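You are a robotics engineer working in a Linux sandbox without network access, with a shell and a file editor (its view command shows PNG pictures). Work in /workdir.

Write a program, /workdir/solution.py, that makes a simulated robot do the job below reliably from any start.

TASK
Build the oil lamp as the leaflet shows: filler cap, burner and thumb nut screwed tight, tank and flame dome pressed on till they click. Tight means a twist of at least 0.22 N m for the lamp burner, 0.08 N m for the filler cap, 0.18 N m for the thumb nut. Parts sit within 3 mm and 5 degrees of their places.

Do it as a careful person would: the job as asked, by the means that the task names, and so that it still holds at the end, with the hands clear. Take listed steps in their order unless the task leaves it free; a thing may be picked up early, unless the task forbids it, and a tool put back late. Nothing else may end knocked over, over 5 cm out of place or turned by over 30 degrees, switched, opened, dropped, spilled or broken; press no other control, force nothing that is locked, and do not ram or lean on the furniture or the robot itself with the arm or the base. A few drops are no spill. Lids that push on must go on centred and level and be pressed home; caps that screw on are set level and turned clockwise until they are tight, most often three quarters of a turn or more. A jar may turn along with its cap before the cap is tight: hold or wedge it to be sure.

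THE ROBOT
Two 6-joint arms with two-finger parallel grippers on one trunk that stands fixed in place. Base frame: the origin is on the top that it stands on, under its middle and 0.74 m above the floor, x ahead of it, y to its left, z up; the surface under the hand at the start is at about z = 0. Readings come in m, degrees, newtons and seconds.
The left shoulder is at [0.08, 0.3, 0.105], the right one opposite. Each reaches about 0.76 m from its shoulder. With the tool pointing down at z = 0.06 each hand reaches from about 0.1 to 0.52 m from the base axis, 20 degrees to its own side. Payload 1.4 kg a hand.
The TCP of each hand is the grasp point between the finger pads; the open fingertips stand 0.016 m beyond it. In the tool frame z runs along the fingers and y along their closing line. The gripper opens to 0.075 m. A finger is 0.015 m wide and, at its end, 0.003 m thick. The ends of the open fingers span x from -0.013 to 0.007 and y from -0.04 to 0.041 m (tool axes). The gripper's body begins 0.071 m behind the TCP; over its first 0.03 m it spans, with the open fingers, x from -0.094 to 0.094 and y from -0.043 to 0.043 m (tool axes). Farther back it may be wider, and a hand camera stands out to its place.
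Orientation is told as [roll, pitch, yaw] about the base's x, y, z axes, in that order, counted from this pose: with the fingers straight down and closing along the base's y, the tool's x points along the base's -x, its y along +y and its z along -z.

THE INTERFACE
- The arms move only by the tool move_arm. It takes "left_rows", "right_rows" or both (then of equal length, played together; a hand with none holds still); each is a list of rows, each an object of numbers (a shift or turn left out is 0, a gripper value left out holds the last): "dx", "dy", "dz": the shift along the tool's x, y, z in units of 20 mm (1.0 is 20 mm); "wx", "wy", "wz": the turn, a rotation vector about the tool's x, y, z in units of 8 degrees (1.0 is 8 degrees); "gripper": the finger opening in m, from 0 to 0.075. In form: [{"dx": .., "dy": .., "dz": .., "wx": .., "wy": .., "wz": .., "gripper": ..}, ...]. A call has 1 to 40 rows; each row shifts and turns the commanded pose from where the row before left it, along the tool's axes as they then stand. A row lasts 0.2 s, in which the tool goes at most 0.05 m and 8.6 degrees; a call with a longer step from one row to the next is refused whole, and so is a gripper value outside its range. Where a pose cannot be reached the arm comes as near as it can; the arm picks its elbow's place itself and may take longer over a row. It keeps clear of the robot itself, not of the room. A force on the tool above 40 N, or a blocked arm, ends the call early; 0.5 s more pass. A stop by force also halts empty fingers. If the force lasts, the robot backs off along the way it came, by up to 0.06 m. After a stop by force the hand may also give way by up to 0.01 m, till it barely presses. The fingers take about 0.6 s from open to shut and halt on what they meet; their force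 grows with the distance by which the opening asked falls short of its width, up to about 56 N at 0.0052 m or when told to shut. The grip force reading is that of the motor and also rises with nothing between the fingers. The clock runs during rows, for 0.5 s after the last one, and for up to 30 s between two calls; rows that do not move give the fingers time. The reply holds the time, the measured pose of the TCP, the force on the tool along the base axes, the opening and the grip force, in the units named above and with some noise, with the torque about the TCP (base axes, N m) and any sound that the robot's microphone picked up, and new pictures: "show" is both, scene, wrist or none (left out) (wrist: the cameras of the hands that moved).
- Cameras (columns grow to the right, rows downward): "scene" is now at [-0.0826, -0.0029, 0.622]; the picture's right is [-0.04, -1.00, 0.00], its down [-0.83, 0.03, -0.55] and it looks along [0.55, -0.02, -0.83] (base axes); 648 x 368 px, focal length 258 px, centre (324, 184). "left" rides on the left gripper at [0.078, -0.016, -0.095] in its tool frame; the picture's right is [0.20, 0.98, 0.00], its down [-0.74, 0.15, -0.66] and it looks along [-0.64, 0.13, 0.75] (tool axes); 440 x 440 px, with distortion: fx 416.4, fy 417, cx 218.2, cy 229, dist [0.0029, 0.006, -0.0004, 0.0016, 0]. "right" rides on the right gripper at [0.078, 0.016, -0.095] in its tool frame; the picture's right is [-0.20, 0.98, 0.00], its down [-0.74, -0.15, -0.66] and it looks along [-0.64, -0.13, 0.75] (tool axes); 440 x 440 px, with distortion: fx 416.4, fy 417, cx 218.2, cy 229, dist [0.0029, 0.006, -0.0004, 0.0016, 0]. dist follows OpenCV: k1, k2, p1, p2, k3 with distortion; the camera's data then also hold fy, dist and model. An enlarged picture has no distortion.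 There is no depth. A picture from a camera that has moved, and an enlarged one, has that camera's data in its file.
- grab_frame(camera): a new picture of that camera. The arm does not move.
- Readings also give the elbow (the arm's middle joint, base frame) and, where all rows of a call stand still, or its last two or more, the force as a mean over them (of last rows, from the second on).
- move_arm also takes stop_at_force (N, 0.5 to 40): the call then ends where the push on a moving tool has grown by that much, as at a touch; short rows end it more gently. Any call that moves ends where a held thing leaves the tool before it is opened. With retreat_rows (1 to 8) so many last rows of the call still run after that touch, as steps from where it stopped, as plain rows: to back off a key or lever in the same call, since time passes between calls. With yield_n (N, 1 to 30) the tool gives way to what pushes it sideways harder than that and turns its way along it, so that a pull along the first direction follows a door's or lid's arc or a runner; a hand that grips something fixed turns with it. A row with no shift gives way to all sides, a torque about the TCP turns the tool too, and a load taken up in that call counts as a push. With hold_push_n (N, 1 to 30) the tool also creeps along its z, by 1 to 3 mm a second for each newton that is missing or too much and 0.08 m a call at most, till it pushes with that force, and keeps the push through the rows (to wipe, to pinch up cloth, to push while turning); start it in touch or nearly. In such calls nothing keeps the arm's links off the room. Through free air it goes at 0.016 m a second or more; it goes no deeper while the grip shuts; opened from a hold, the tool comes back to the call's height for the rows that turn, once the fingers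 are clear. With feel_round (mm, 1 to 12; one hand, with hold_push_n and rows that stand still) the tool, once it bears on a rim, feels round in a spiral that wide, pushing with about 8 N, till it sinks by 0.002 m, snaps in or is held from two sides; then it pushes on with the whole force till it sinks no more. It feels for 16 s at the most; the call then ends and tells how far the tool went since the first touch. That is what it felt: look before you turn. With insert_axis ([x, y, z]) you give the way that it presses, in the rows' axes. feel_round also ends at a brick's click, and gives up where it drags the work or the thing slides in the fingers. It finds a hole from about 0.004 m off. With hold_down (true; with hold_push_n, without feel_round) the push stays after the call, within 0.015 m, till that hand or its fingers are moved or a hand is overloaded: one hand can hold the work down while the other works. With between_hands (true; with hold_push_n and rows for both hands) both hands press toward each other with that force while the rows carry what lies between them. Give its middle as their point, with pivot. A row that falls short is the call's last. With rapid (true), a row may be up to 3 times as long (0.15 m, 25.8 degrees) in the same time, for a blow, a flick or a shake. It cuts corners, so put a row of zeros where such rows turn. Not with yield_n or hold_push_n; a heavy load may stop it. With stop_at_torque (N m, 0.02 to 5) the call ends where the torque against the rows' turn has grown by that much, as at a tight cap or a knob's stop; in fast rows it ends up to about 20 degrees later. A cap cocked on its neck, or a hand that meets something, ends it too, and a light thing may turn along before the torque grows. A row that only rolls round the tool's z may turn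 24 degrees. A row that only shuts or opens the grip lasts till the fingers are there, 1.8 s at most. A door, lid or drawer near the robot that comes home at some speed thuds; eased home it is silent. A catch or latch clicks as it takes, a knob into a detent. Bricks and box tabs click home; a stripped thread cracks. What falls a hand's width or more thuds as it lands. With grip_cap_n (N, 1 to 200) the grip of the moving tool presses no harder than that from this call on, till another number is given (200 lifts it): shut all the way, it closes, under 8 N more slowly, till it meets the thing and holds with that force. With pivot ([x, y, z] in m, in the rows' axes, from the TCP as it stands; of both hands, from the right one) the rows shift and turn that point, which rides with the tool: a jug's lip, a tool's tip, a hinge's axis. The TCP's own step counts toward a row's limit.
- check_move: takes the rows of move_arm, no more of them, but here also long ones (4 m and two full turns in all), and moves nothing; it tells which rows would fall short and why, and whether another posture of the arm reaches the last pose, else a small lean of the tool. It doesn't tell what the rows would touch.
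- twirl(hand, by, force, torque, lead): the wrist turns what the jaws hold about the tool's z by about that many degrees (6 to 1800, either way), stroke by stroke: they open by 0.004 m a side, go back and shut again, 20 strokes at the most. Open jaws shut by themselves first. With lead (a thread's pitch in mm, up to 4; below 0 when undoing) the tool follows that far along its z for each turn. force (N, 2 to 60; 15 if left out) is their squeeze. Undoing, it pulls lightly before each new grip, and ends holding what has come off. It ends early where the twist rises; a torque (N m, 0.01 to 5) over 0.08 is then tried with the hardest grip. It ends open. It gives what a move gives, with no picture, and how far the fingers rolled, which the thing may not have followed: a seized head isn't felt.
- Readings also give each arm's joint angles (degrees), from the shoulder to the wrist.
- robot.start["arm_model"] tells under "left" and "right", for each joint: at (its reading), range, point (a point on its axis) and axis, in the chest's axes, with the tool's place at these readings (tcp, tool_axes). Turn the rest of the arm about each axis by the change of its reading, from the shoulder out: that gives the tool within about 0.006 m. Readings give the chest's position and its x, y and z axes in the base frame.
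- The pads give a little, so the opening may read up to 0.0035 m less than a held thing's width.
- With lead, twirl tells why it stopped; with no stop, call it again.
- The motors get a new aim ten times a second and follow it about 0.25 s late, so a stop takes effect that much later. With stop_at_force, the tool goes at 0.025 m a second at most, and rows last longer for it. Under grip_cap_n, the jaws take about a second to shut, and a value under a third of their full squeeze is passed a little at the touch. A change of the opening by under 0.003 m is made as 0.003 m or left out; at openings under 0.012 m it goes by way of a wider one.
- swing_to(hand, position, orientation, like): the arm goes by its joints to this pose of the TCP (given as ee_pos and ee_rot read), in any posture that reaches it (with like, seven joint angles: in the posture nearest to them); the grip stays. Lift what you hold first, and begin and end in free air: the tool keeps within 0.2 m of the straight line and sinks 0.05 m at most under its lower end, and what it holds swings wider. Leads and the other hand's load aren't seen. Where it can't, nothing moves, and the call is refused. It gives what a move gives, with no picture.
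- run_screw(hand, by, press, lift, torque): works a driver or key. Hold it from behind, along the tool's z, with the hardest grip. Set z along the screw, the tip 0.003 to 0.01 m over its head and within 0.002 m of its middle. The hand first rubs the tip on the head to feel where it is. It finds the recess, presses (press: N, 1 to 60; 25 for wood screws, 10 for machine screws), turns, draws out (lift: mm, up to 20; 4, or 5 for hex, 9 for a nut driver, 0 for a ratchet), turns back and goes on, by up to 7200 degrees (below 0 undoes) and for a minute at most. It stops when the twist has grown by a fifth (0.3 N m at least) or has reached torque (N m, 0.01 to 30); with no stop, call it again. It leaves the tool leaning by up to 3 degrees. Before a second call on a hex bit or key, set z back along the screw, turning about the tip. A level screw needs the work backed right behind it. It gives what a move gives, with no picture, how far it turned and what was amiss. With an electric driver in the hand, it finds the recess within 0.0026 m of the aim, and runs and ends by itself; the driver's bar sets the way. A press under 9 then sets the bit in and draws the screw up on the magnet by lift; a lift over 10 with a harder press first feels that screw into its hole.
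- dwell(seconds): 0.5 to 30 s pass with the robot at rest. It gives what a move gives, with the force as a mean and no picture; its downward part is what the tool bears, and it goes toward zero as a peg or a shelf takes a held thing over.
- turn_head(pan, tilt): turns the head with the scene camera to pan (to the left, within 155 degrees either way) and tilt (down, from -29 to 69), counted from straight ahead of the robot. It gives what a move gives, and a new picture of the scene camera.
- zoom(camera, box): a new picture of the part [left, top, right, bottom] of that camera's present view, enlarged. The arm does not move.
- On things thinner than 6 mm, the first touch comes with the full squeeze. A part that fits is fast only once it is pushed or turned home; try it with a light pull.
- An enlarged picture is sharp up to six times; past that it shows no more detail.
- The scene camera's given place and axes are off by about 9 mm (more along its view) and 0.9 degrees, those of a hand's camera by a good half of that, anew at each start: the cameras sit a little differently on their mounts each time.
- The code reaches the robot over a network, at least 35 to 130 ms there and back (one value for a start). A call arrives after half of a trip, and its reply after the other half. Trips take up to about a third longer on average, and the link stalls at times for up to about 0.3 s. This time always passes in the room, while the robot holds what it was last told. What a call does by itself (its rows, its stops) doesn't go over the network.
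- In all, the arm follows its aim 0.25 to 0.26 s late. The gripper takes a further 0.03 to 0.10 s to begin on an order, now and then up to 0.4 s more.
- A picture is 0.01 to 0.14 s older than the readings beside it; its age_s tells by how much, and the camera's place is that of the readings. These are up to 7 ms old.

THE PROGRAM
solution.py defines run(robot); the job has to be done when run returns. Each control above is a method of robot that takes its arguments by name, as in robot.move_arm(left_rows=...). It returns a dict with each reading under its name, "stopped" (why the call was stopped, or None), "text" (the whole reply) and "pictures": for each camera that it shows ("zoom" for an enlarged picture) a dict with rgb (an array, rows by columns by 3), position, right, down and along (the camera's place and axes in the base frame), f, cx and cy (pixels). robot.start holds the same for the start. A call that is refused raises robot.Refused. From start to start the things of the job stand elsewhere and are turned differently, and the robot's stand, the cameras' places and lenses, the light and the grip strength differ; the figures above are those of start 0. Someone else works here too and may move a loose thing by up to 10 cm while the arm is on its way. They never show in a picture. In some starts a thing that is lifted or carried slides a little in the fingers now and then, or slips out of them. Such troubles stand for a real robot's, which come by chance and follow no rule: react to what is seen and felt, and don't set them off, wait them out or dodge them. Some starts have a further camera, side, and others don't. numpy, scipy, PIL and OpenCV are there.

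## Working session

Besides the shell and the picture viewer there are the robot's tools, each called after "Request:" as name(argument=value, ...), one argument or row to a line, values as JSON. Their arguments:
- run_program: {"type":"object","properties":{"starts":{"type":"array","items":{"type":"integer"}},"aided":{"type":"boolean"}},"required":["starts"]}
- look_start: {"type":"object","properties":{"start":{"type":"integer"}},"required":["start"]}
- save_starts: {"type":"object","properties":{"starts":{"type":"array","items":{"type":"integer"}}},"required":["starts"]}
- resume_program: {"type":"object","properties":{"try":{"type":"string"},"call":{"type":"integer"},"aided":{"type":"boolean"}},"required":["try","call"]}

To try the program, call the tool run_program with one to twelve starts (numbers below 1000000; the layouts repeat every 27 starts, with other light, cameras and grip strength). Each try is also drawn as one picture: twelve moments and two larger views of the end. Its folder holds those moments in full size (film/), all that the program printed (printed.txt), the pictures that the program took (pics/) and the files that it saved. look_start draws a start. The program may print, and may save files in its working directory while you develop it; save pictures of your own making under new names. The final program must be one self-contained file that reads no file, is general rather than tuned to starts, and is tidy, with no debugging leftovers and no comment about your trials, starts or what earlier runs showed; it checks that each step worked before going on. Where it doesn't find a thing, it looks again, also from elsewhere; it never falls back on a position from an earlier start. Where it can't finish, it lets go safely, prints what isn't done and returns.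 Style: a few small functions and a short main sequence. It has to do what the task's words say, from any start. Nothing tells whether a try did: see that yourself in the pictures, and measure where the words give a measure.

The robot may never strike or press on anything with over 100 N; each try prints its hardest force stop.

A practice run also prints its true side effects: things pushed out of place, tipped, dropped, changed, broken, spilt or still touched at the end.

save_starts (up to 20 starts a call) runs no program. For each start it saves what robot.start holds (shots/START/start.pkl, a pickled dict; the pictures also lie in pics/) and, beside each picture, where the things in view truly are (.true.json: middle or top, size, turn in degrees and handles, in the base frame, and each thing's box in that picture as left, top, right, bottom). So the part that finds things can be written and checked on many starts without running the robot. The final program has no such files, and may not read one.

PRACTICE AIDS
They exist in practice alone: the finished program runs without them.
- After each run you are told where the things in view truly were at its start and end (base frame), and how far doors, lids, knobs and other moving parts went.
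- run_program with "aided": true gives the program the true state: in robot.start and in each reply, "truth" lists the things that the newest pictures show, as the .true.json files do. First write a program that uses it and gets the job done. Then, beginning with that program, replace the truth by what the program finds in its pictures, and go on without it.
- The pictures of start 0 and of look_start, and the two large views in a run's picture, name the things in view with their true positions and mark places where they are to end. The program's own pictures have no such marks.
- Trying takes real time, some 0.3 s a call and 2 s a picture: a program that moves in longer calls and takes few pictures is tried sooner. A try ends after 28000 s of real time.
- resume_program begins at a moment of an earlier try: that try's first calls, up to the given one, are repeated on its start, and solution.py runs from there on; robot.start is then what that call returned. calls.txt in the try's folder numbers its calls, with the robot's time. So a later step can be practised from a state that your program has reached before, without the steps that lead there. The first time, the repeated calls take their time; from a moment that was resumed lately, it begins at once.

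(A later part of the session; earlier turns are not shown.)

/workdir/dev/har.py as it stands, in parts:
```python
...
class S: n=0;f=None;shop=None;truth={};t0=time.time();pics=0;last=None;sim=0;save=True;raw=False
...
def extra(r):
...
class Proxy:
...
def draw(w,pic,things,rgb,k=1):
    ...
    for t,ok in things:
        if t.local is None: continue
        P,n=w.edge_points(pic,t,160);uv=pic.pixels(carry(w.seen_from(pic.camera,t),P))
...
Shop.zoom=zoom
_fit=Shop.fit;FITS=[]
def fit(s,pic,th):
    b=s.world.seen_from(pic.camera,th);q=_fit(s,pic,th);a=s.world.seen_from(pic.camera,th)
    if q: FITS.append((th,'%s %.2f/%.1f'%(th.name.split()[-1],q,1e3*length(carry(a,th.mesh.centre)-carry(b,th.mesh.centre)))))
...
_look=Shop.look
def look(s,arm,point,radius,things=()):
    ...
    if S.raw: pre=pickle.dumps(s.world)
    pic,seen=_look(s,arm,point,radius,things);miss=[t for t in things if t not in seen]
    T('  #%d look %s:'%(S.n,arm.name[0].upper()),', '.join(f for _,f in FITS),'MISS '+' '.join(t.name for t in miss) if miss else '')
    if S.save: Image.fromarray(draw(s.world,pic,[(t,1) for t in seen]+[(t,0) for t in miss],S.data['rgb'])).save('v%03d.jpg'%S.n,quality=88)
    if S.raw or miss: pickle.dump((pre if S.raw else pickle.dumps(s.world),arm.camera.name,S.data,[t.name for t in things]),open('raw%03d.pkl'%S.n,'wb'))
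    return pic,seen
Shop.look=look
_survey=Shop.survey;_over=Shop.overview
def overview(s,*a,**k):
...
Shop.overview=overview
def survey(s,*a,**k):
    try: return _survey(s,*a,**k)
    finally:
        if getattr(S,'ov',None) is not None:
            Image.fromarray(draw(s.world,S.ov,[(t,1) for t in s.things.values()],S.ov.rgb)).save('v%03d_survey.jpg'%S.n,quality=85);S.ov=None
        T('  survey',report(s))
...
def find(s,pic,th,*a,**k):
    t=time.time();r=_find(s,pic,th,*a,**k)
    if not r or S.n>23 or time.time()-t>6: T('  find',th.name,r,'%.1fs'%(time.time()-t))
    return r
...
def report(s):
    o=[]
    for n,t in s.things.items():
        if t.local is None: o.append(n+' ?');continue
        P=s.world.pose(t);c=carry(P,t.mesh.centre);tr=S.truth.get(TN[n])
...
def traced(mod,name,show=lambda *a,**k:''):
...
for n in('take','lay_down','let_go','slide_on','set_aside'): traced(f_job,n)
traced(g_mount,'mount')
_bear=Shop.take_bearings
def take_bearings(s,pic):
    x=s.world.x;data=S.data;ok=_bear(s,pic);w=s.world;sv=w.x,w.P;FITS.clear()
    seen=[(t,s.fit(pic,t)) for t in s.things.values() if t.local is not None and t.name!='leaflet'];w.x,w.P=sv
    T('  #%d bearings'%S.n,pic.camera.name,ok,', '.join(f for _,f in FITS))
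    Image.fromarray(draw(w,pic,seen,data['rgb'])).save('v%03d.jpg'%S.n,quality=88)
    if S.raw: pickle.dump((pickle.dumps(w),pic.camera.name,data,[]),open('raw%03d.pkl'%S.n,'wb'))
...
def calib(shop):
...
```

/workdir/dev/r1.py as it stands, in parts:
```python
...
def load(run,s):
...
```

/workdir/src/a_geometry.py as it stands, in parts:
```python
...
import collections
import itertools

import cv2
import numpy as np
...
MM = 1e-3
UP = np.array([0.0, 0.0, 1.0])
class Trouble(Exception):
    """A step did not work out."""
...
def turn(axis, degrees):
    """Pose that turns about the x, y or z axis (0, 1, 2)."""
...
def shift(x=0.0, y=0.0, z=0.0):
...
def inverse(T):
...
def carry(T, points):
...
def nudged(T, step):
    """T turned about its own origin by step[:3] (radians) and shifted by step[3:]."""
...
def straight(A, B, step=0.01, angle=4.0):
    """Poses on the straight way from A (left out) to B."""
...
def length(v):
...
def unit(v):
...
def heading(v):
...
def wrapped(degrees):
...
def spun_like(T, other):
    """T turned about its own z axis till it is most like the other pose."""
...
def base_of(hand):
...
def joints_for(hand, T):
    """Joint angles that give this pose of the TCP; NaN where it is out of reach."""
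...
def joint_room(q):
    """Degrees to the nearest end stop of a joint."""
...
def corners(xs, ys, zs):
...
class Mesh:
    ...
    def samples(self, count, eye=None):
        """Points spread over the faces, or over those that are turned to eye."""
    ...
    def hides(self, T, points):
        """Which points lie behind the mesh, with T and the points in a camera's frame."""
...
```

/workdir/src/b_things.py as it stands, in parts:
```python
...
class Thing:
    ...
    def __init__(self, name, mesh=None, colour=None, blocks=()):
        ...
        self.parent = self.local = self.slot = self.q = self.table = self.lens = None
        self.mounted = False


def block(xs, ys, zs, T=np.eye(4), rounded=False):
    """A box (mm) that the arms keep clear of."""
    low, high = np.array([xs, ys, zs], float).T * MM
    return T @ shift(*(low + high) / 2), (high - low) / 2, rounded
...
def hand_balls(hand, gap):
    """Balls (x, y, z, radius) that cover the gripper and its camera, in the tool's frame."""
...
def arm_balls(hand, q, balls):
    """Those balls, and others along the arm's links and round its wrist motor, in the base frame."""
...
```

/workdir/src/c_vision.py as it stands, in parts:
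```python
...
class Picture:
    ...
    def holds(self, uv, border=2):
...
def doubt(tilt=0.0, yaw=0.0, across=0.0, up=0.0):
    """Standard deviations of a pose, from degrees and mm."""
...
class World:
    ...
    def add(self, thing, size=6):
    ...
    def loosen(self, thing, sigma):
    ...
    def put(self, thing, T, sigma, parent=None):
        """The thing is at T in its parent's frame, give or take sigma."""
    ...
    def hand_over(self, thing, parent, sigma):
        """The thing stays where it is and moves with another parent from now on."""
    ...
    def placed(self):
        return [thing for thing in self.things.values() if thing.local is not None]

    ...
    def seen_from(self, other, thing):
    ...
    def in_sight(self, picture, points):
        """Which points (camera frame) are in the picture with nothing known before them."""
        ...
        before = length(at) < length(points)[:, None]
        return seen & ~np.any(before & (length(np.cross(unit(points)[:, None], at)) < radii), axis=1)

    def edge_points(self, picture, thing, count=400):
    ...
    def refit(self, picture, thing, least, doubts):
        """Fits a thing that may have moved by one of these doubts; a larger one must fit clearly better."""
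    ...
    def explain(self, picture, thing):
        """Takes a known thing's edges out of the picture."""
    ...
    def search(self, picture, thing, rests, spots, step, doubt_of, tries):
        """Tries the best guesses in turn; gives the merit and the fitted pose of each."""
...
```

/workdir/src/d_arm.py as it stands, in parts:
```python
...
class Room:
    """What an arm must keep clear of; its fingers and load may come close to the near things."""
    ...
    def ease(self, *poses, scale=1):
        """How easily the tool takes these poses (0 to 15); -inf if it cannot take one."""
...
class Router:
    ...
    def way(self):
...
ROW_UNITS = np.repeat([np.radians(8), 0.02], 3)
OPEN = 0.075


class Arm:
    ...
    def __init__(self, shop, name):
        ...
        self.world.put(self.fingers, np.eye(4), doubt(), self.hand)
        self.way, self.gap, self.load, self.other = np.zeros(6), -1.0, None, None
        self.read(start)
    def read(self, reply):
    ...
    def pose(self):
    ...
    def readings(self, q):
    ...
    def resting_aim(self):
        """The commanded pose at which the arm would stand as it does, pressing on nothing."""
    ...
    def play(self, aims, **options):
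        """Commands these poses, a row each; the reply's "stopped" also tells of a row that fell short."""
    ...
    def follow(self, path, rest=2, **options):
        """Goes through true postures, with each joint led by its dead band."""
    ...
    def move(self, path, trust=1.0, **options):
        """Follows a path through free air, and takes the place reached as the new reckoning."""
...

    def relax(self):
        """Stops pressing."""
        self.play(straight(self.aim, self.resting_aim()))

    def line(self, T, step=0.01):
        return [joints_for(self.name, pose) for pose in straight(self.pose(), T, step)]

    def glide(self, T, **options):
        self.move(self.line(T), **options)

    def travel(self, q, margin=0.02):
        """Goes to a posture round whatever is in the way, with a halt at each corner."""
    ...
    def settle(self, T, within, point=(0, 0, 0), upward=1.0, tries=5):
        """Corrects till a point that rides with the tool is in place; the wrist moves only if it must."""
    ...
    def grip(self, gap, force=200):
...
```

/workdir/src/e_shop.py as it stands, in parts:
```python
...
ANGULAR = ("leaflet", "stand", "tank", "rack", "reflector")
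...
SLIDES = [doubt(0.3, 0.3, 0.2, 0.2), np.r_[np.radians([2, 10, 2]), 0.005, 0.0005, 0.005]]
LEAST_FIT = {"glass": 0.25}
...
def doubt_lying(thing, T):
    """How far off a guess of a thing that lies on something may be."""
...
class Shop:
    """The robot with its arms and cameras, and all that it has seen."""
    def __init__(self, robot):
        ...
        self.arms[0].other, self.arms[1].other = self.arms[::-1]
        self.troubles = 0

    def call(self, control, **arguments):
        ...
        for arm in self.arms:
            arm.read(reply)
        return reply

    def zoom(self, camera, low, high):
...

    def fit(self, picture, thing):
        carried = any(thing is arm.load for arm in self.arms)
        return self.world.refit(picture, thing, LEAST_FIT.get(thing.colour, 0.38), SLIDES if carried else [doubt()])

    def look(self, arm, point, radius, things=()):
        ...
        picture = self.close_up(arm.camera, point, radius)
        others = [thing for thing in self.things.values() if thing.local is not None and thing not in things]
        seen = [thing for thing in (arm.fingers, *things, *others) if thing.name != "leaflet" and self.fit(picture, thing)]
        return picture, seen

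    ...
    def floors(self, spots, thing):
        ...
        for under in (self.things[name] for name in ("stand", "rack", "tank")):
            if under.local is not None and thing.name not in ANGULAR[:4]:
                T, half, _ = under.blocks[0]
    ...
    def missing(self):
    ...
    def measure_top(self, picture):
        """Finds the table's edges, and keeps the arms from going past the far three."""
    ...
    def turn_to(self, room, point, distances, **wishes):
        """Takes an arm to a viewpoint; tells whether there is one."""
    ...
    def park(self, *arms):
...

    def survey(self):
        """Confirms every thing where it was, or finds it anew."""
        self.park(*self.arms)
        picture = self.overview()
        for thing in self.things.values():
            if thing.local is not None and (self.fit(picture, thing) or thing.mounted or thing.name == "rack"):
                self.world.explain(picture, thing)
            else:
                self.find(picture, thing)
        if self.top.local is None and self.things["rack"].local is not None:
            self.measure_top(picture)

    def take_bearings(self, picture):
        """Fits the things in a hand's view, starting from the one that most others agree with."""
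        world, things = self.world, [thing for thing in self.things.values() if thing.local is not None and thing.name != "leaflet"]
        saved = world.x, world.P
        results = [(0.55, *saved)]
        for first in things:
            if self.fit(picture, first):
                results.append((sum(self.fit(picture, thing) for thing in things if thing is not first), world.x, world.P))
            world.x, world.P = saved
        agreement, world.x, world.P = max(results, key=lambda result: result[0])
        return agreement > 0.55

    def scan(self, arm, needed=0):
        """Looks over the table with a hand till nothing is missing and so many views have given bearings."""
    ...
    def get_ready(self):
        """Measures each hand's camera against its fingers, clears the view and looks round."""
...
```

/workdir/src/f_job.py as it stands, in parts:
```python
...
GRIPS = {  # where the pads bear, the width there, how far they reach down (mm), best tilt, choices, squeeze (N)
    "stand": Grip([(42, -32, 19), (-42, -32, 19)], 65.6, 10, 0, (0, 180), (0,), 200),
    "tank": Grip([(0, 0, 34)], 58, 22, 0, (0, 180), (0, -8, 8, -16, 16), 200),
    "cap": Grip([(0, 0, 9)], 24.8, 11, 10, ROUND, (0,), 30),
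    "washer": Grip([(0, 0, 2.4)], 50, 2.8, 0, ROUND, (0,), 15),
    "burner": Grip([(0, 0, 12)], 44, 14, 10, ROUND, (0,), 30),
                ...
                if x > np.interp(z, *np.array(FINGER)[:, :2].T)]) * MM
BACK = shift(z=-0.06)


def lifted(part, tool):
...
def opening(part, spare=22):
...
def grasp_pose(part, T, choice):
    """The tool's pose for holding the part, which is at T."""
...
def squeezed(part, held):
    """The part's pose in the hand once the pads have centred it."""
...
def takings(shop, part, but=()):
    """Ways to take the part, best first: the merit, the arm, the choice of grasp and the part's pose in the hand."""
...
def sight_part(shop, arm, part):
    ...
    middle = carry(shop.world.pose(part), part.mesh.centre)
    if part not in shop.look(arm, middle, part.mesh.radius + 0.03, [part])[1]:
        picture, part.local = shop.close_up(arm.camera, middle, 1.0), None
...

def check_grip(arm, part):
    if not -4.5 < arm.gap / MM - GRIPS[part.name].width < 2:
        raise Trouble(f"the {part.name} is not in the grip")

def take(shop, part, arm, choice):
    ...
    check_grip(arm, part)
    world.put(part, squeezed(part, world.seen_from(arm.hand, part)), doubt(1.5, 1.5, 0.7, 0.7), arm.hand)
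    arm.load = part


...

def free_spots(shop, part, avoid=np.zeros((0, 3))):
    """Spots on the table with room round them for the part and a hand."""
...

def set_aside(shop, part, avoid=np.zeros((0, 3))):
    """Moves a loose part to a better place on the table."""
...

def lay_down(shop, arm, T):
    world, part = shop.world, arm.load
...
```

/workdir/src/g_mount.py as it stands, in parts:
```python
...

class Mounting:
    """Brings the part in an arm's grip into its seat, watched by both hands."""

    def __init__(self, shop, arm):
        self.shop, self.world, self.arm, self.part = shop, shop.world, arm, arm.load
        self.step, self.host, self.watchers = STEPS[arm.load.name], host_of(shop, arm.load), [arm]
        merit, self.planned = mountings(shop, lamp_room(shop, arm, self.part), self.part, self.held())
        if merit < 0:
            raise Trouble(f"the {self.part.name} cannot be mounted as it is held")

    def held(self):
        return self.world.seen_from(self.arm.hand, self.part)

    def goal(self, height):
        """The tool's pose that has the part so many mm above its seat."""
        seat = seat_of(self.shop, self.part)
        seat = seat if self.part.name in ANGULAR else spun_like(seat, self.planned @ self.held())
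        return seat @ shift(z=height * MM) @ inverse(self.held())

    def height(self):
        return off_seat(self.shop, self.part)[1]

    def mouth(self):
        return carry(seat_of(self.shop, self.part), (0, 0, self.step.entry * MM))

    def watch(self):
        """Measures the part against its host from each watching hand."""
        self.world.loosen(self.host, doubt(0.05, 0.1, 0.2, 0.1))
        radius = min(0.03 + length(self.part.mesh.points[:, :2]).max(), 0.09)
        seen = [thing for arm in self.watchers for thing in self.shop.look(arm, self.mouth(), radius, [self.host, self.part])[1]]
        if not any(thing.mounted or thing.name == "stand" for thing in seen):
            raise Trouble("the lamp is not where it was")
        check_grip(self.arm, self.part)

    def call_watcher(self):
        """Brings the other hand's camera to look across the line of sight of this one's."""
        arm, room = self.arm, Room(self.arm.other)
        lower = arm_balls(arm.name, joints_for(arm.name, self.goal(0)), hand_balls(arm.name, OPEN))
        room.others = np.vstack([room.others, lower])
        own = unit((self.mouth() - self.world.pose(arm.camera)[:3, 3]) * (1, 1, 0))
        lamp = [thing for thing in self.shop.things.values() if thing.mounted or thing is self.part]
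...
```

```bash
cd /workdir; python3 - <<'EOF'
p='src/b_things.py';s=open(p).read()
s=s.replace('''        self.mounted = False

''','''        self.mounted = False

    def known(self):
        return self.q is not None or (self.local is not None and (self.parent is None or self.parent.known()))

''',1)
open(p,'w').write(s)

p='src/c_vision.py';s=open(p).read()
s=s.replace("if thing.local is not None]","if thing.local is not None and thing.known()]")
open(p,'w').write(s)

p='src/e_shop.py';s=open(p).read()
s=s.replace('''        self.troubles = 0
''','''        self.troubles = self.clicks = 0
''')
s=s.replace('''            arm.read(reply)
        return reply''','''            arm.read(reply)
        self.clicks += bool(re.search(r"heard:.*(snap|click)", reply["text"]))
        return reply''')
s=s.replace('''    def fit(self, picture, thing):
        carried = any(thing is arm.load for arm in self.arms)
        return self.world.refit(picture, thing, LEAST_FIT.get(thing.colour, 0.38), SLIDES if carried else [doubt()])
''','''    def fit(self, picture, thing, wanted=False):
        """Fits a thing; one in a hand may have slid, and a loose one that is wanted may have been nudged."""
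        doubts = [doubt()]
        if any(thing is arm.load for arm in self.arms):
            doubts = SLIDES
        elif wanted and thing.parent is None and thing.name != "rack":
            doubts += [0.6 * doubt_lying(thing, thing.local)]
        return self.world.refit(picture, thing, LEAST_FIT.get(thing.colour, 0.38), doubts)

    def in_view(self):
        """The things whose places are known well enough to be fitted."""
        return [thing for thing in self.things.values() if thing.known() and thing.name != "leaflet"]
''')
s=s.replace('''        others = [thing for thing in self.things.values() if thing.local is not None and thing not in things]
        seen = [thing for thing in (arm.fingers, *things, *others) if thing.name != "leaflet" and self.fit(picture, thing)]
        return picture, seen''','''        order = [arm.fingers, *things, *(thing for thing in self.in_view() if thing not in things)]
        return [thing for thing in order if self.fit(picture, thing, thing in things)]''')
s=s.replace('''world, things = self.world, [thing for thing in self.things.values() if thing.local is not None and thing.name != "leaflet"]''','''world, things = self.world, self.in_view()''')
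s=s.replace("if under.local is not None and","if under.known() and")
a=s.index('    def survey');b=s.index('    def take_bearings')
s=s[:a]+'''    def survey(self):
        """Confirms every thing where it was, or finds it anew."""
        self.park(*self.arms)
        picture = self.overview()
        loose = [thing for thing in self.things.values() if thing.local is None or thing.parent is None]
        if self.top.known():
            self.take_bearings(picture)
        for thing in loose:
            if thing.known() and not self.fit(picture, thing) and thing.name not in ("rack", "leaflet") and self.shows(picture, thing):
                thing.local = None
        self.explain(picture)
        for thing in self.missing():
            self.find(picture, thing)
        if not self.top.known() and self.things["rack"].known():
            self.measure_top(picture)

    def shows(self, picture, thing):
        """Whether most of the thing would show in the picture."""
        T = self.world.seen_from(picture.camera, thing)
        points = carry(T, thing.mesh.samples(100, inverse(T)[:3, 3]))
        return self.world.in_sight(picture, points).sum() > 0.5 * np.sum(~thing.mesh.hides(T, points))

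'''+s[b:]
open(p,'w').write(s)
p='src/a_geometry.py';s=open(p).read()
s=s.replace("import itertools\n","import itertools\nimport re\n");open(p,'w').write(s)

p='src/d_arm.py';s=open(p).read()
s=s.replace('''    def relax(self):
        """Stops pressing."""
        self.play(straight(self.aim, self.resting_aim()))
''','''    def relax(self):
        """Stops pressing."""
        self.play(straight(self.aim, self.resting_aim()))

    def feel_down(self, reach, force):
        """Presses down and feels round for a hole, then stops pressing."""
        axis = -self.pose()[2, :3]
        reply = self.play([self.aim] * 2, hold_push_n=force, feel_round=reach, insert_axis=axis.tolist())
        self.aim = shift(z=-reply[self.name + "_wrist_force"][2] / STIFFNESS) @ self.resting_aim()
        self.relax()
''')
s=s.replace("OPEN = 0.075\n","OPEN = 0.075\nSTIFFNESS = 3000.0\n")
open(p,'w').write(s)

p='src/f_job.py';s=open(p).read()
s=s.replace("[part])[1]:","[part]):")
s=s.replace('''    world.put(part, squeezed(part, world.seen_from(arm.hand, part)), doubt(1.5, 1.5, 0.7, 0.7), arm.hand)
    arm.load = part
''','''    world.put(part, squeezed(part, world.seen_from(arm.hand, part)), doubt(1.5, 1.5, 0.7, 0.7), arm.hand)
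    arm.load, arm.choice = part, choice
''')
s=s.replace('''def check_grip(arm, part):
    if not -4.5 < arm.gap / MM - GRIPS[part.name].width < 2:
        raise''','''def grips(arm, part):
    return -4.5 < arm.gap / MM - GRIPS[part.name].width < 2.5


def check_grip(arm, part):
    if not grips(arm, part):
        raise''')
a=s.index('def set_aside');b=s.index('def lay_down')
s=s[:a]+'''def find_laying(shop, part, ways, avoid=NOWHERE):
    """The best pose on the table that one of these ways of holding the part can reach, and that way."""
    rooms = {arm: Room(arm, opening(part), [None], [arm.other, part], loaded=False) for arm in shop.arms}
    for T, (_, arm, choice, held) in itertools.product(layings(shop, part, avoid), ways):
        tool = T @ inverse(held)
        if tool[2, 2] < -0.5 and rooms[arm].ease(tool, tool @ BACK, lifted(part, tool)) > 9:
            return T, arm, choice
    raise Trouble(f"no way to move the {part.name}")


def set_aside(shop, part, avoid=NOWHERE):
    """Moves a loose part to a better place on the table."""
    T, arm, choice = find_laying(shop, part, takings(shop, part)[:40], avoid)
    take(shop, part, arm, choice)
    lift(shop, arm)
    lay_down(shop, arm, T)


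def unload(shop, arm):
    """Lays down what the arm holds."""
    lay_down(shop, arm, find_laying(shop, arm.load, [(0, arm, None, shop.world.seen_from(arm.hand, arm.load))])[0])


def make_room(shop, part):
    """Moves the nearest loose part whose going lets a hand at this one."""
    here = shop.world.pose(part)[:3, 3]
    loose = [thing for thing in shop.in_view() if thing.name in GRIPS and thing.parent is None and thing.name != "stand"]
    for other in sorted(loose, key=lambda thing: length(shop.world.pose(thing)[:3, 3] - here))[1:4]:
        if takings(shop, part, [other]) and takings(shop, other):
            return set_aside(shop, other, here + 0.08 * corners((-1, 0, 1), (-1, 0, 1), [0]))
    raise Trouble(f"no way to take the {part.name}")


'''+s[b:]
s=s.replace("avoid=np.zeros((0, 3))","avoid").replace("BACK = shift(z=-0.06)\n","BACK = shift(z=-0.06)\nNOWHERE = np.zeros((0, 3))\n")
open(p,'w').write(s)
p='src/d_arm.py';s=open(p).read()
s=s.replace("self.way, self.gap, self.load, self.other = np.zeros(6), -1.0, None, None","self.way, self.gap = np.zeros(6), -1.0\n        self.load = self.choice = self.other = None")
open(p,'w').write(s)

p='src/g_mount.py';s=open(p).read()
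s=s[:s.index('class Mounting')]+'''class Mounting:
    """Brings the part in an arm's grip into its seat, watched by both hands."""

    def __init__(self, shop, arm):
        self.shop, self.world, self.arm, self.part = shop, shop.world, arm, arm.load
        self.step, self.host, self.watchers = STEPS[arm.load.name], host_of(shop, arm.load), [arm]
        self.merit, self.planned = mountings(shop, lamp_room(shop, arm, self.part), self.part, self.held())

    def held(self):
        return self.world.seen_from(self.arm.hand, self.part)

    def goal(self, height):
        """The tool's pose that has the part so many mm above its seat."""
        seat = seat_of(self.shop, self.part)
        seat = seat if self.part.name in ANGULAR else spun_like(seat, self.planned @ self.held())
        return seat @ shift(z=height * MM) @ inverse(self.held())

    def height(self):
        return off_seat(self.shop, self.part)[1]

    def mouth(self):
        return carry(seat_of(self.shop, self.part), (0, 0, self.step.entry * MM))

    def watch(self):
        """Measures the part against its host from each watching hand."""
        self.world.loosen(self.host, doubt(0.05, 0.1, 0.2, 0.1))
        radius = min(0.03 + length(self.part.mesh.points[:, :2]).max(), 0.09)
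        seen = [thing for arm in self.watchers for thing in self.shop.look(arm, self.mouth(), radius, [self.host, self.part])]
        check_grip(self.arm, self.part)
        if self.host not in seen and not any(thing.mounted for thing in seen):
            raise Trouble("the lamp is not where it was")
        if self.part not in seen:
            raise Trouble(f"the {self.part.name} has shifted in the grip")

    def call_watcher(self):
        """Brings the other hand's camera to look across the line of sight of this one's."""
        arm, room = self.arm, Room(self.arm.other)
        lower = arm_balls(arm.name, joints_for(arm.name, self.goal(0)), hand_balls(arm.name, OPEN))
        room.others = np.vstack([room.others, lower])
        own = unit((self.mouth() - self.world.pose(arm.camera)[:3, 3]) * (1, 1, 0))
        lamp = [thing for thing in self.shop.things.values() if thing.mounted or thing is self.part]
        if self.shop.turn_to(room, self.mouth(), (0.2, 0.25, 0.3), hidden=lamp,
                             worth=lambda way: 8 * abs(np.cross(own, way)[2]) + 4 * way[2]):
            self.watchers.append(arm.other)

    def line_up(self, height, play):
        self.arm.glide(self.goal(height), stop_at_force=12)
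        for _ in range(3):
            self.watch()
            beside, _, askew = off_seat(self.shop, self.part)
            if beside < play and askew < 2:
                return
            self.arm.settle(self.goal(height), 0.8 * play * MM, self.held()[:3, 3], upward=0.3)

    def approach(self):
        arm = self.arm
        self.shop.park(arm.other)
        arm.travel(joints_for(arm.name, self.goal(self.step.clear + 10)))
        sight_load(self.shop, arm)
        self.call_watcher()
        self.watch()
        self.line_up(self.step.clear, 1.5)

    def push(self, depth, force):
        """Goes so many mm straight down, or till the push has grown by the force."""
        return self.arm.follow(self.arm.line(shift(z=-depth * MM) @ self.arm.pose(), 0.004), stop_at_force=force)

    def insert(self):
        """Lowers the part till it is in its seat, or on the thread or the catch."""
        for _ in range(4):
            self.line_up(self.step.entry + 3, self.step.play)
            self.push(self.height() + 2, 8)
            if self.height() > self.step.catch:
                self.arm.feel_down(3, 10)
            if self.height() < self.step.catch:
                return
        raise Trouble(f"the {self.part.name} does not go in")

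    def press(self, clicks):
        """Pushes ever harder till a click is heard."""
        for depth in (10, 15, 22):
            if self.shop.clicks == clicks:
                self.push(depth, 36)
                self.arm.relax()
        if self.shop.clicks == clicks:
            raise Trouble(f"the {self.part.name} does not click")

    def finish(self):
        """Lets go and checks the part's place."""
        self.arm.relax()
        let_go(self.shop, self.arm, self.host)
        middle = carry(self.world.pose(self.part), self.part.mesh.centre) if self.part.name != "wick" else self.mouth()
        seen = [thing for arm in self.watchers
                for thing in self.shop.look(arm, middle, self.part.mesh.radius + 0.03, [self.host, self.part])]
        if self.part not in seen or not in_place(self.shop, self.part):
            self.world.hand_over(self.part, None, doubt(3, 3, 2, 2))
            raise Trouble(f"the {self.part.name} is not in its place")
        self.part.mounted = True


class Screwing:
    """Turns a part down its thread, stroke by stroke, about the axis of its seat."""

    def __init__(self, shop, arm):
        self.shop, self.world, self.arm, self.part = shop, shop.world, arm, arm.load
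        self.grasp, self.level = shop.world.seen_from(self.part, arm.hand), off_seat(shop, self.part)[1]
        arm.load = None
        self.reckon()
        shop.park(arm.other)
        self.room = lamp_room(shop, arm, self.part)

    def reckon(self):
        seat = np.add(STEPS[self.part.name].seat, self.level * UP) * MM
        self.world.put(self.part, shift(*seat), doubt(1.5, 0, 0.4, 1.5), host_of(self.shop, self.part))

    def tool(self, spin, sunk=0.0):
        return seat_of(self.shop, self.part) @ shift(z=(self.level - sunk) * MM) @ turn(2, spin) @ self.grasp

    def spin(self):
        return heading((inverse(seat_of(self.shop, self.part)) @ self.arm.pose() @ inverse(self.grasp))[:, 0])

    def free(self, way):
        """How far the tool can turn on that way."""
        spin = self.spin()
        return max(itertools.takewhile(lambda a: self.room.ease(self.tool(spin + way * a)) > 3, range(5, 161, 5)), default=0)

    def stroke(self, step, torque):
        """Turns clockwise till the twist rises; gives whether it did, and how far the tool got."""
        spin = self.spin()
        path = [self.tool(spin - a, 0.5 + a * PITCH / 360) for a in np.arange(step, max(self.free(-1), 10) + 0.1, step)]
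        reply = self.arm.follow([joints_for(self.arm.name, T) for T in path], stop_at_torque=torque)
        turned = wrapped(spin - self.spin())
        self.level -= turned * PITCH / 360
        self.arm.relax()
        return "torque" in (reply["stopped"] or ""), turned

    def regrip(self):
        """Opens, turns back, measures the part's height and grips it again."""
        arm, part = self.arm, self.part
        arm.grip(opening(part, 12))
        self.grasp = grasp_pose(part, np.eye(4), arm.choice)
        spin, back = self.spin(), self.free(1)
        arm.move([joints_for(arm.name, self.tool(spin + a)) for a in np.linspace(0, back, back // 7 + 2)])
        self.reckon()
        seen = self.shop.look(arm, self.world.pose(part)[:3, 3], 0.05, [host_of(self.shop, part), part])
        if part not in seen:
            raise Trouble(f"the {part.name} is off its thread")
        self.level = off_seat(self.shop, part)[1]
        arm.settle(self.tool(spin + back), MM)
        arm.grip(0, GRIPS[part.name].force)
        check_grip(arm, part)

    def tighten(self):
        """The part is tight when the twist stops two strokes running, with the part down."""
        twist, stops, levels = STEPS[self.part.name].twist, 0, [np.inf] * 8
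        while self.level < levels[-8] - 0.3:
            if self.free(-1) < 30:
                self.regrip()
            levels.append(self.level)
            stopped, turned = self.stroke(2.0 if stops else 4.0 if self.level < 2 else 6.0, twist + 0.06)
            stops = (stops + 1 if turned < 12 else 1) if stopped else 0
            if stops >= 2 and self.level < 2:
                self.arm.load = self.part
                return
        raise Trouble(f"the {self.part.name} does not get tight")


def in_place(shop, part):
    beside, above, askew = off_seat(shop, part)
    return np.hypot(beside, above) < 2.7 and askew < 4.5


def entered(shop, part):
    """Whether the part is already on its way into its seat."""
    beside, above, askew = off_seat(shop, part)
    return beside < 2 and askew < 8 and above < STEPS[part.name].catch


def mount(shop, part):
    """One go at a part: it is mounted, or at least put where that is easier."""
    arm = next((arm for arm in shop.arms if arm.load is part), None)
    if arm is None:
        arm, choice = plan_mount(shop, part)
        if arm is None:
            return set_aside(shop, part) if takings(shop, part) else make_room(shop, part)
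        take(shop, part, arm, choice)
        if not entered(shop, part):
            lift(shop, arm)
    job, clicks = Mounting(shop, arm), shop.clicks
    if not entered(shop, part):
        if job.merit < 0:
            return unload(shop, arm)
        job.approach()
        job.insert()
    if part.name in CLICKING:
        job.press(clicks)
    if job.step.twist:
        job.watchers = [arm]
        Screwing(shop, arm).tighten()
    job.finish()


# ---------------------------------------------------------------- the whole job

def stand_placed(shop):
    """Whether the stand is where both arms can work on the lamp."""
    T = shop.world.pose(shop.things["stand"])
    turned = wrapped(heading(T[:, 0]) - heading(T[:3, 3] - base_of("left")) + 62)
    return 0.17 < T[0, 3] < 0.33 and -0.14 < T[1, 3] < 0.1 and abs(turned) < 15


def place_stand(shop):
    path, blockers, swept = plan_slide(shop)
    for part in blockers:
        return set_aside(shop, part, swept)
    while len(path) > 1:
        path = slide_on(shop, path)


def back_off(shop, arm):
    """Frees a hand after a trouble: with its load straight up, or else open and backward."""
    part = arm.load
    arm.relax()
    if part and part.name != "stand" and grips(arm, part) and not (host_of(shop, part).known() and entered(shop, part)):
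        away = shift(z=0.06) @ arm.pose()
    else:
        if part:
            shop.world.hand_over(part, None, doubt(5, 5, 3, 3))
        arm.load, away = None, arm.pose() @ shift(z=-0.04)
        arm.grip(min(arm.gap + 0.015, OPEN))
    reachable = list(itertools.takewhile(lambda q: joint_room(arm.readings(q)) > 0, arm.line(away)))
    if reachable and arm.pose()[2, 3] < 0.3:
        arm.move(reachable, stop_at_force=15)


def recover(shop):
    """Clears the view and finds out afresh where everything is."""
    for arm in shop.arms:
        back_off(shop, arm)
    for thing in shop.things.values():
        if thing.known() and thing.parent in shop.things.values() and not thing.mounted:
            shop.world.hand_over(thing, None, doubt(2, 2, 1, 1))
    shop.survey()


def advance(shop, part):
    """Takes the next step toward having the part mounted."""
    stand = shop.things["stand"]
    for arm in shop.arms:
        if not (part.known() and stand.known()):
            shop.scan(arm)
    if not (part.known() and stand.known()):
        raise Trouble(f"the {(part if stand.known() else stand).name} is not to be seen")
    for arm in shop.arms:
        if arm.load and (arm.load is not part or not stand_placed(shop)):
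            return unload(shop, arm)
    return mount(shop, part) if stand_placed(shop) else place_stand(shop)


def build(shop, part):
    """Keeps at a part till it is mounted; tells whether it is."""
    shop.troubles, troubled = 0, False
    for _ in range(12):
        try:
            if troubled:
                recover(shop)
            advance(shop, part)
            troubled = False
        except (Trouble, shop.robot.Refused) as trouble:
            print(f"{part.name}: {trouble}")
            shop.troubles, troubled = shop.troubles + 1, True
        if part.mounted:
            return True
    return False


def leave(shop):
    """Lays down whatever is held and takes the hands clear."""
    for arm in shop.arms:
        for step in (back_off, unload, lambda shop, arm: shop.park(arm)):
            try:
                if arm.load or step is not unload:
                    step(shop, arm)
            except (Trouble, shop.robot.Refused) as trouble:
                print(trouble)


def run(robot):
    shop = Shop(robot)
    shop.get_ready()
    for name in STEPS:
        if not build(shop, shop.things[name]):
            break
    leave(shop)
    undone = [name for name in STEPS if not shop.things[name].mounted]
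    print("not done: " + ", ".join(undone) if undone else "the lamp is built")
'''
open(p,'w').write(s)

p='dev/har.py';s=open(p).read()
s=s.replace('''    pic,seen=_look(s,arm,point,radius,things);miss''','''    seen=_look(s,arm,point,radius,things);pic=S.pic;miss''').replace("    return pic,seen\n","    return seen\n")
s=s.replace("_fit=Shop.fit;FITS=[]\ndef fit(s,pic,th):\n    b=s.world.seen_from(pic.camera,th);q=_fit(s,pic,th)","_fit=Shop.fit;FITS=[]\ndef fit(s,pic,th,*a):\n    S.pic=pic;b=s.world.seen_from(pic.camera,th);q=_fit(s,pic,th,*a)")
s=s.replace("if t.local is None: continue","if not t.known(): continue").replace("if t.local is None: o.append","if not t.known(): o.append")
s=s.replace("if t.local is not None and t.name!='leaflet'];w.x","if t.known() and t.name!='leaflet'];w.x").replace("Image.fromarray(draw(w,pic,seen,data['rgb']))","pic.camera.name=='scene' or Image.fromarray(draw(w,pic,seen,data['rgb']))")
s=s.replace("traced(g_mount,'mount')","for n in('mount','recover'): traced(g_mount,n)\nfor n in('unload','make_room'): traced(f_job,n)\ng_mount.print=lambda *a:(T('!!',*a))")
s=s.replace("if S.raw or miss: pickle","if S.raw or (miss and things and things[-1] in miss): pickle")
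s=s.replace("if not r or S.n>23 or time.time()-t>6: T(","S.pic=None\n    if not r or S.n>23 or time.time()-t>6: T(")
s=s.replace("finally:\n        if getattr","finally:\n        S.pic=None\n        if getattr")
open(p,'w').write(s)
EOF
cat > dev/drv.py <<'EOF'
from har import *
def final(shop):
    o=[]
    for n in STEPS:
        t=shop.things[n]
        if t.known() and t.mounted: o.append('%s %.1f/%.1f/%.1f'%(n,*off_seat(shop,t)))
    T('== final',' '.join(o))
_build=g_mount.build
def build(shop,part):
    if part.name=='tank': calib(shop);T(report(shop))
    r=_build(shop,part);T('== built',part.name,r,'t%.0f real %.0f cpu %.0f'%(S.sim,time.time()-S.t0,time.process_time()));S.shop=shop
    return r
g_mount.build=build
def go(robot):
    try: g_mount.run(Proxy(robot));final(S.shop)
    except Exception:
        import traceback;T('!! CRASH\n'+'\n'.join(l[:160] for l in traceback.format_exc().split('\n') if '^^' not in l and 'har.py' not in l and "T('>'" not in l)[-900:])
def twist_probe(n):
    f=Screwing.tighten
    def g(sc):
        f(sc);arm=sc.arm;s0=sc.spin();A=arm.aim;ax=shift(*(arm.aim@inverse(sc.grasp))[:3,3]);o=[]
        for k in range(1,n):
            r=arm.play([ax@turn(2,-1.5*k)@inverse(ax)@A]*4);o.append('%.1f:%.1f/%.2f'%(1.5*k,wrapped(s0-sc.spin()),r[arm.name+'_torque'][2])+extra(r))
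        T('== TW',sc.part.name,*o);arm.relax()
    Screwing.tighten=g
EOF
cat > solution.py <<'EOF'
import sys; sys.path.insert(0,'/workdir/dev')
from drv import *
def run(robot):
    if os.getcwd().endswith('start1'): twist_probe(16)
    go(robot)
EOF
cd dev; python3 -c "import drv"; python3 -m pyflakes ../src/*.py 2>/dev/null | grep -v "may be undefined\|import \*"
```

```text
(no output)
```

Request:
run_program(
  starts=[0,1,4,6],
  aided=true,
)

```text
start 0: the program ran to its end; ended at 1521 s after 861 calls; force stops 0; side effects: none; picture: runs/020_start0/film.png
truly, at the start (base frame, m): lamp stand middle [0.389, -0.005, 0.106], turned -11.0 degrees; cork washer middle [0.405, 0.225, 0.02], turned -90.0 degrees; lamp wick middle [0.405, 0.295, 0.06], turned -90.0 degrees; chimney collar middle [0.193, 0.055, 0.01], turned -116.0 degrees; glass chimney middle [0.216, -0.06, 0.08], turned 164.0 degrees; tin reflector middle [0.374, 0.407, 0.023], turned 147.0 degrees; oil tank middle [0.27, 0.184, 0.033], turned 6.0 degrees; lamp burner middle [0.249, -0.242, 0.022], turned -96.0 degrees; flame dome middle [0.455, -0.312, 0.02], turned -34.0 degrees; filler cap middle [0.434, -0.158, 0.008], turned 110.0 degrees; thumb nut middle [0.094, -0.18, 0.007], turned -178.0 degrees; leaflet middle [0.609, -0.151, 0.133], turned -90.0 degrees
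truly, at the end (base frame, m): lamp stand middle [0.298, -0.049, 0.106], turned -113.0 degrees; cork washer middle [0.276, -0.023, 0.062], turned -96.0 degrees; lamp wick middle [0.276, -0.024, 0.066], turned -167.0 degrees; chimney collar middle [0.275, -0.023, 0.092], turned -177.0 degrees; glass chimney middle [0.373, -0.392, 0.08], turned 57.0 degrees; tin reflector middle [0.347, -0.052, 0.147], turned -113.0 degrees; oil tank middle [0.269, -0.037, 0.043], turned -113.0 degrees; flame dome middle [0.275, -0.023, 0.108], turned 17.0 degrees; filler cap middle [0.251, -0.08, 0.068], turned 64.0 degrees; thumb nut middle [0.094, -0.18, 0.007], turned -178.0 degrees

start 1: the program ran to its end; ended at 1386 s after 822 calls; force stops 0; side effects: none; picture: runs/020_start1/film.png
truly, at the start (base frame, m): lamp stand middle [0.329, 0.144, 0.106], turned -13.0 degrees; cork washer middle [0.405, 0.325, 0.02], turned -90.0 degrees; lamp wick middle [0.405, 0.395, 0.06], turned -90.0 degrees; chimney collar middle [0.145, -0.099, 0.01], turned 32.0 degrees; glass chimney middle [0.427, -0.177, 0.08], turned -145.0 degrees; oil tank middle [0.22, 0.34, 0.033], turned 53.0 degrees; lamp burner middle [0.402, -0.04, 0.022], turned 106.0 degrees; flame dome middle [0.374, -0.284, 0.02], turned 78.0 degrees; filler cap middle [0.317, -0.052, 0.008], turned 79.0 degrees; thumb nut middle [0.234, -0.178, 0.007], turned 35.0 degrees; leaflet middle [0.609, -0.153, 0.133], turned -91.0 degrees
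truly, at the end (base frame, m): lamp stand middle [0.239, 0.05, 0.106], turned -111.0 degrees; cork washer middle [0.215, 0.076, 0.062], turned -128.0 degrees; lamp wick middle [0.217, 0.075, 0.066], turned -117.0 degrees; chimney collar middle [0.217, 0.076, 0.092], turned -31.0 degrees; glass chimney middle [0.427, -0.177, 0.08], turned -145.0 degrees; tin reflector middle [0.372, 0.564, 0.016], turned -54.0 degrees; oil tank middle [0.21, 0.061, 0.043], turned -112.0 degrees; flame dome middle [0.216, 0.076, 0.108], turned 84.0 degrees; filler cap middle [0.193, 0.018, 0.068], turned 132.0 degrees; thumb nut middle [0.234, -0.178, 0.007], turned 35.0 degrees

start 4: the program ran to its end; ended at 720 s after 475 calls; force stops 0; side effects: none; picture: runs/020_start4/film.png
truly, at the start (base frame, m): lamp stand middle [0.396, 0.047, 0.106], turned 74.0 degrees; cork washer middle [0.405, 0.225, 0.02], turned -90.0 degrees; lamp wick middle [0.405, 0.295, 0.06], turned -90.0 degrees; chimney collar middle [0.391, -0.125, 0.01], turned -35.0 degrees; glass chimney middle [0.274, -0.416, 0.08], turned -50.0 degrees; tin reflector middle [0.471, 0.29, 0.016], turned 153.0 degrees; oil tank middle [0.198, 0.207, 0.033], turned 8.0 degrees; lamp burner middle [0.262, -0.198, 0.022], turned 63.0 degrees; flame dome middle [0.435, -0.292, 0.02], turned -20.0 degrees; filler cap middle [0.317, -0.127, 0.008], turned 173.0 degrees; thumb nut middle [0.2, -0.107, 0.007], turned 82.0 degrees; leaflet middle [0.625, -0.097, 0.133], turned -87.0 degrees
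truly, at the end (base frame, m): lamp stand middle [0.266, 0.036, 0.106], turned -121.0 degrees; cork washer middle [0.246, 0.065, 0.062], turned 91.0 degrees; lamp wick middle [0.405, 0.295, 0.06], turned -90.0 degrees; chimney collar middle [0.391, -0.125, 0.01], turned -35.0 degrees; glass chimney middle [0.274, -0.416, 0.08], turned -50.0 degrees; tin reflector middle [0.471, 0.29, 0.016], turned 153.0 degrees; oil tank middle [0.239, 0.052, 0.043], turned -122.0 degrees; lamp burner middle [0.262, -0.198, 0.022], turned 63.0 degrees; flame dome middle [0.435, -0.292, 0.02], turned -20.0 degrees; filler cap middle [0.215, 0.013, 0.068], turned -175.0 degrees; thumb nut middle [0.2, -0.107, 0.007], turned 82.0 degrees

start 6: the program ran to its end; ended at 764 s after 391 calls; force stops 1, the hardest at 47 N; side effects: none; picture: runs/020_start6/film.png
truly, at the start (base frame, m): lamp stand middle [0.182, 0.107, 0.106], turned -86.0 degrees; cork washer middle [0.405, 0.325, 0.02], turned -90.0 degrees; lamp wick middle [0.405, 0.395, 0.06], turned -90.0 degrees; chimney collar middle [0.347, 0.017, 0.01], turned -15.0 degrees; glass chimney middle [0.438, -0.222, 0.08], turned 28.0 degrees; tin reflector middle [0.524, 0.393, 0.016], turned -160.0 degrees; oil tank middle [0.503, 0.204, 0.033], turned -168.0 degrees; lamp burner middle [0.327, 0.223, 0.022], turned 27.0 degrees; flame dome middle [0.198, -0.127, 0.02], turned 7.0 degrees; filler cap middle [0.309, -0.243, 0.008], turned 117.0 degrees; thumb nut middle [0.164, -0.223, 0.007], turned -83.0 degrees; leaflet middle [0.634, -0.122, 0.133], turned -93.0 degrees
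truly, at the end (base frame, m): lamp stand middle [0.185, 0.026, 0.106], turned -118.0 degrees; cork washer middle [0.405, 0.325, 0.02], turned -90.0 degrees; lamp wick middle [0.405, 0.395, 0.06], turned -90.0 degrees; chimney collar middle [0.347, 0.017, 0.01], turned -15.0 degrees; glass chimney middle [0.438, -0.222, 0.08], turned 28.0 degrees; tin reflector middle [0.524, 0.393, 0.016], turned -160.0 degrees; oil tank middle [0.157, 0.04, 0.043], turned -118.0 degrees; lamp burner middle [0.327, 0.223, 0.022], turned 27.0 degrees; flame dome middle [0.198, -0.127, 0.02], turned 7.0 degrees; filler cap middle [0.316, -0.106, 0.008], turned 65.0 degrees; thumb nut middle [0.164, -0.223, 0.007], turned -83.0 degrees
```

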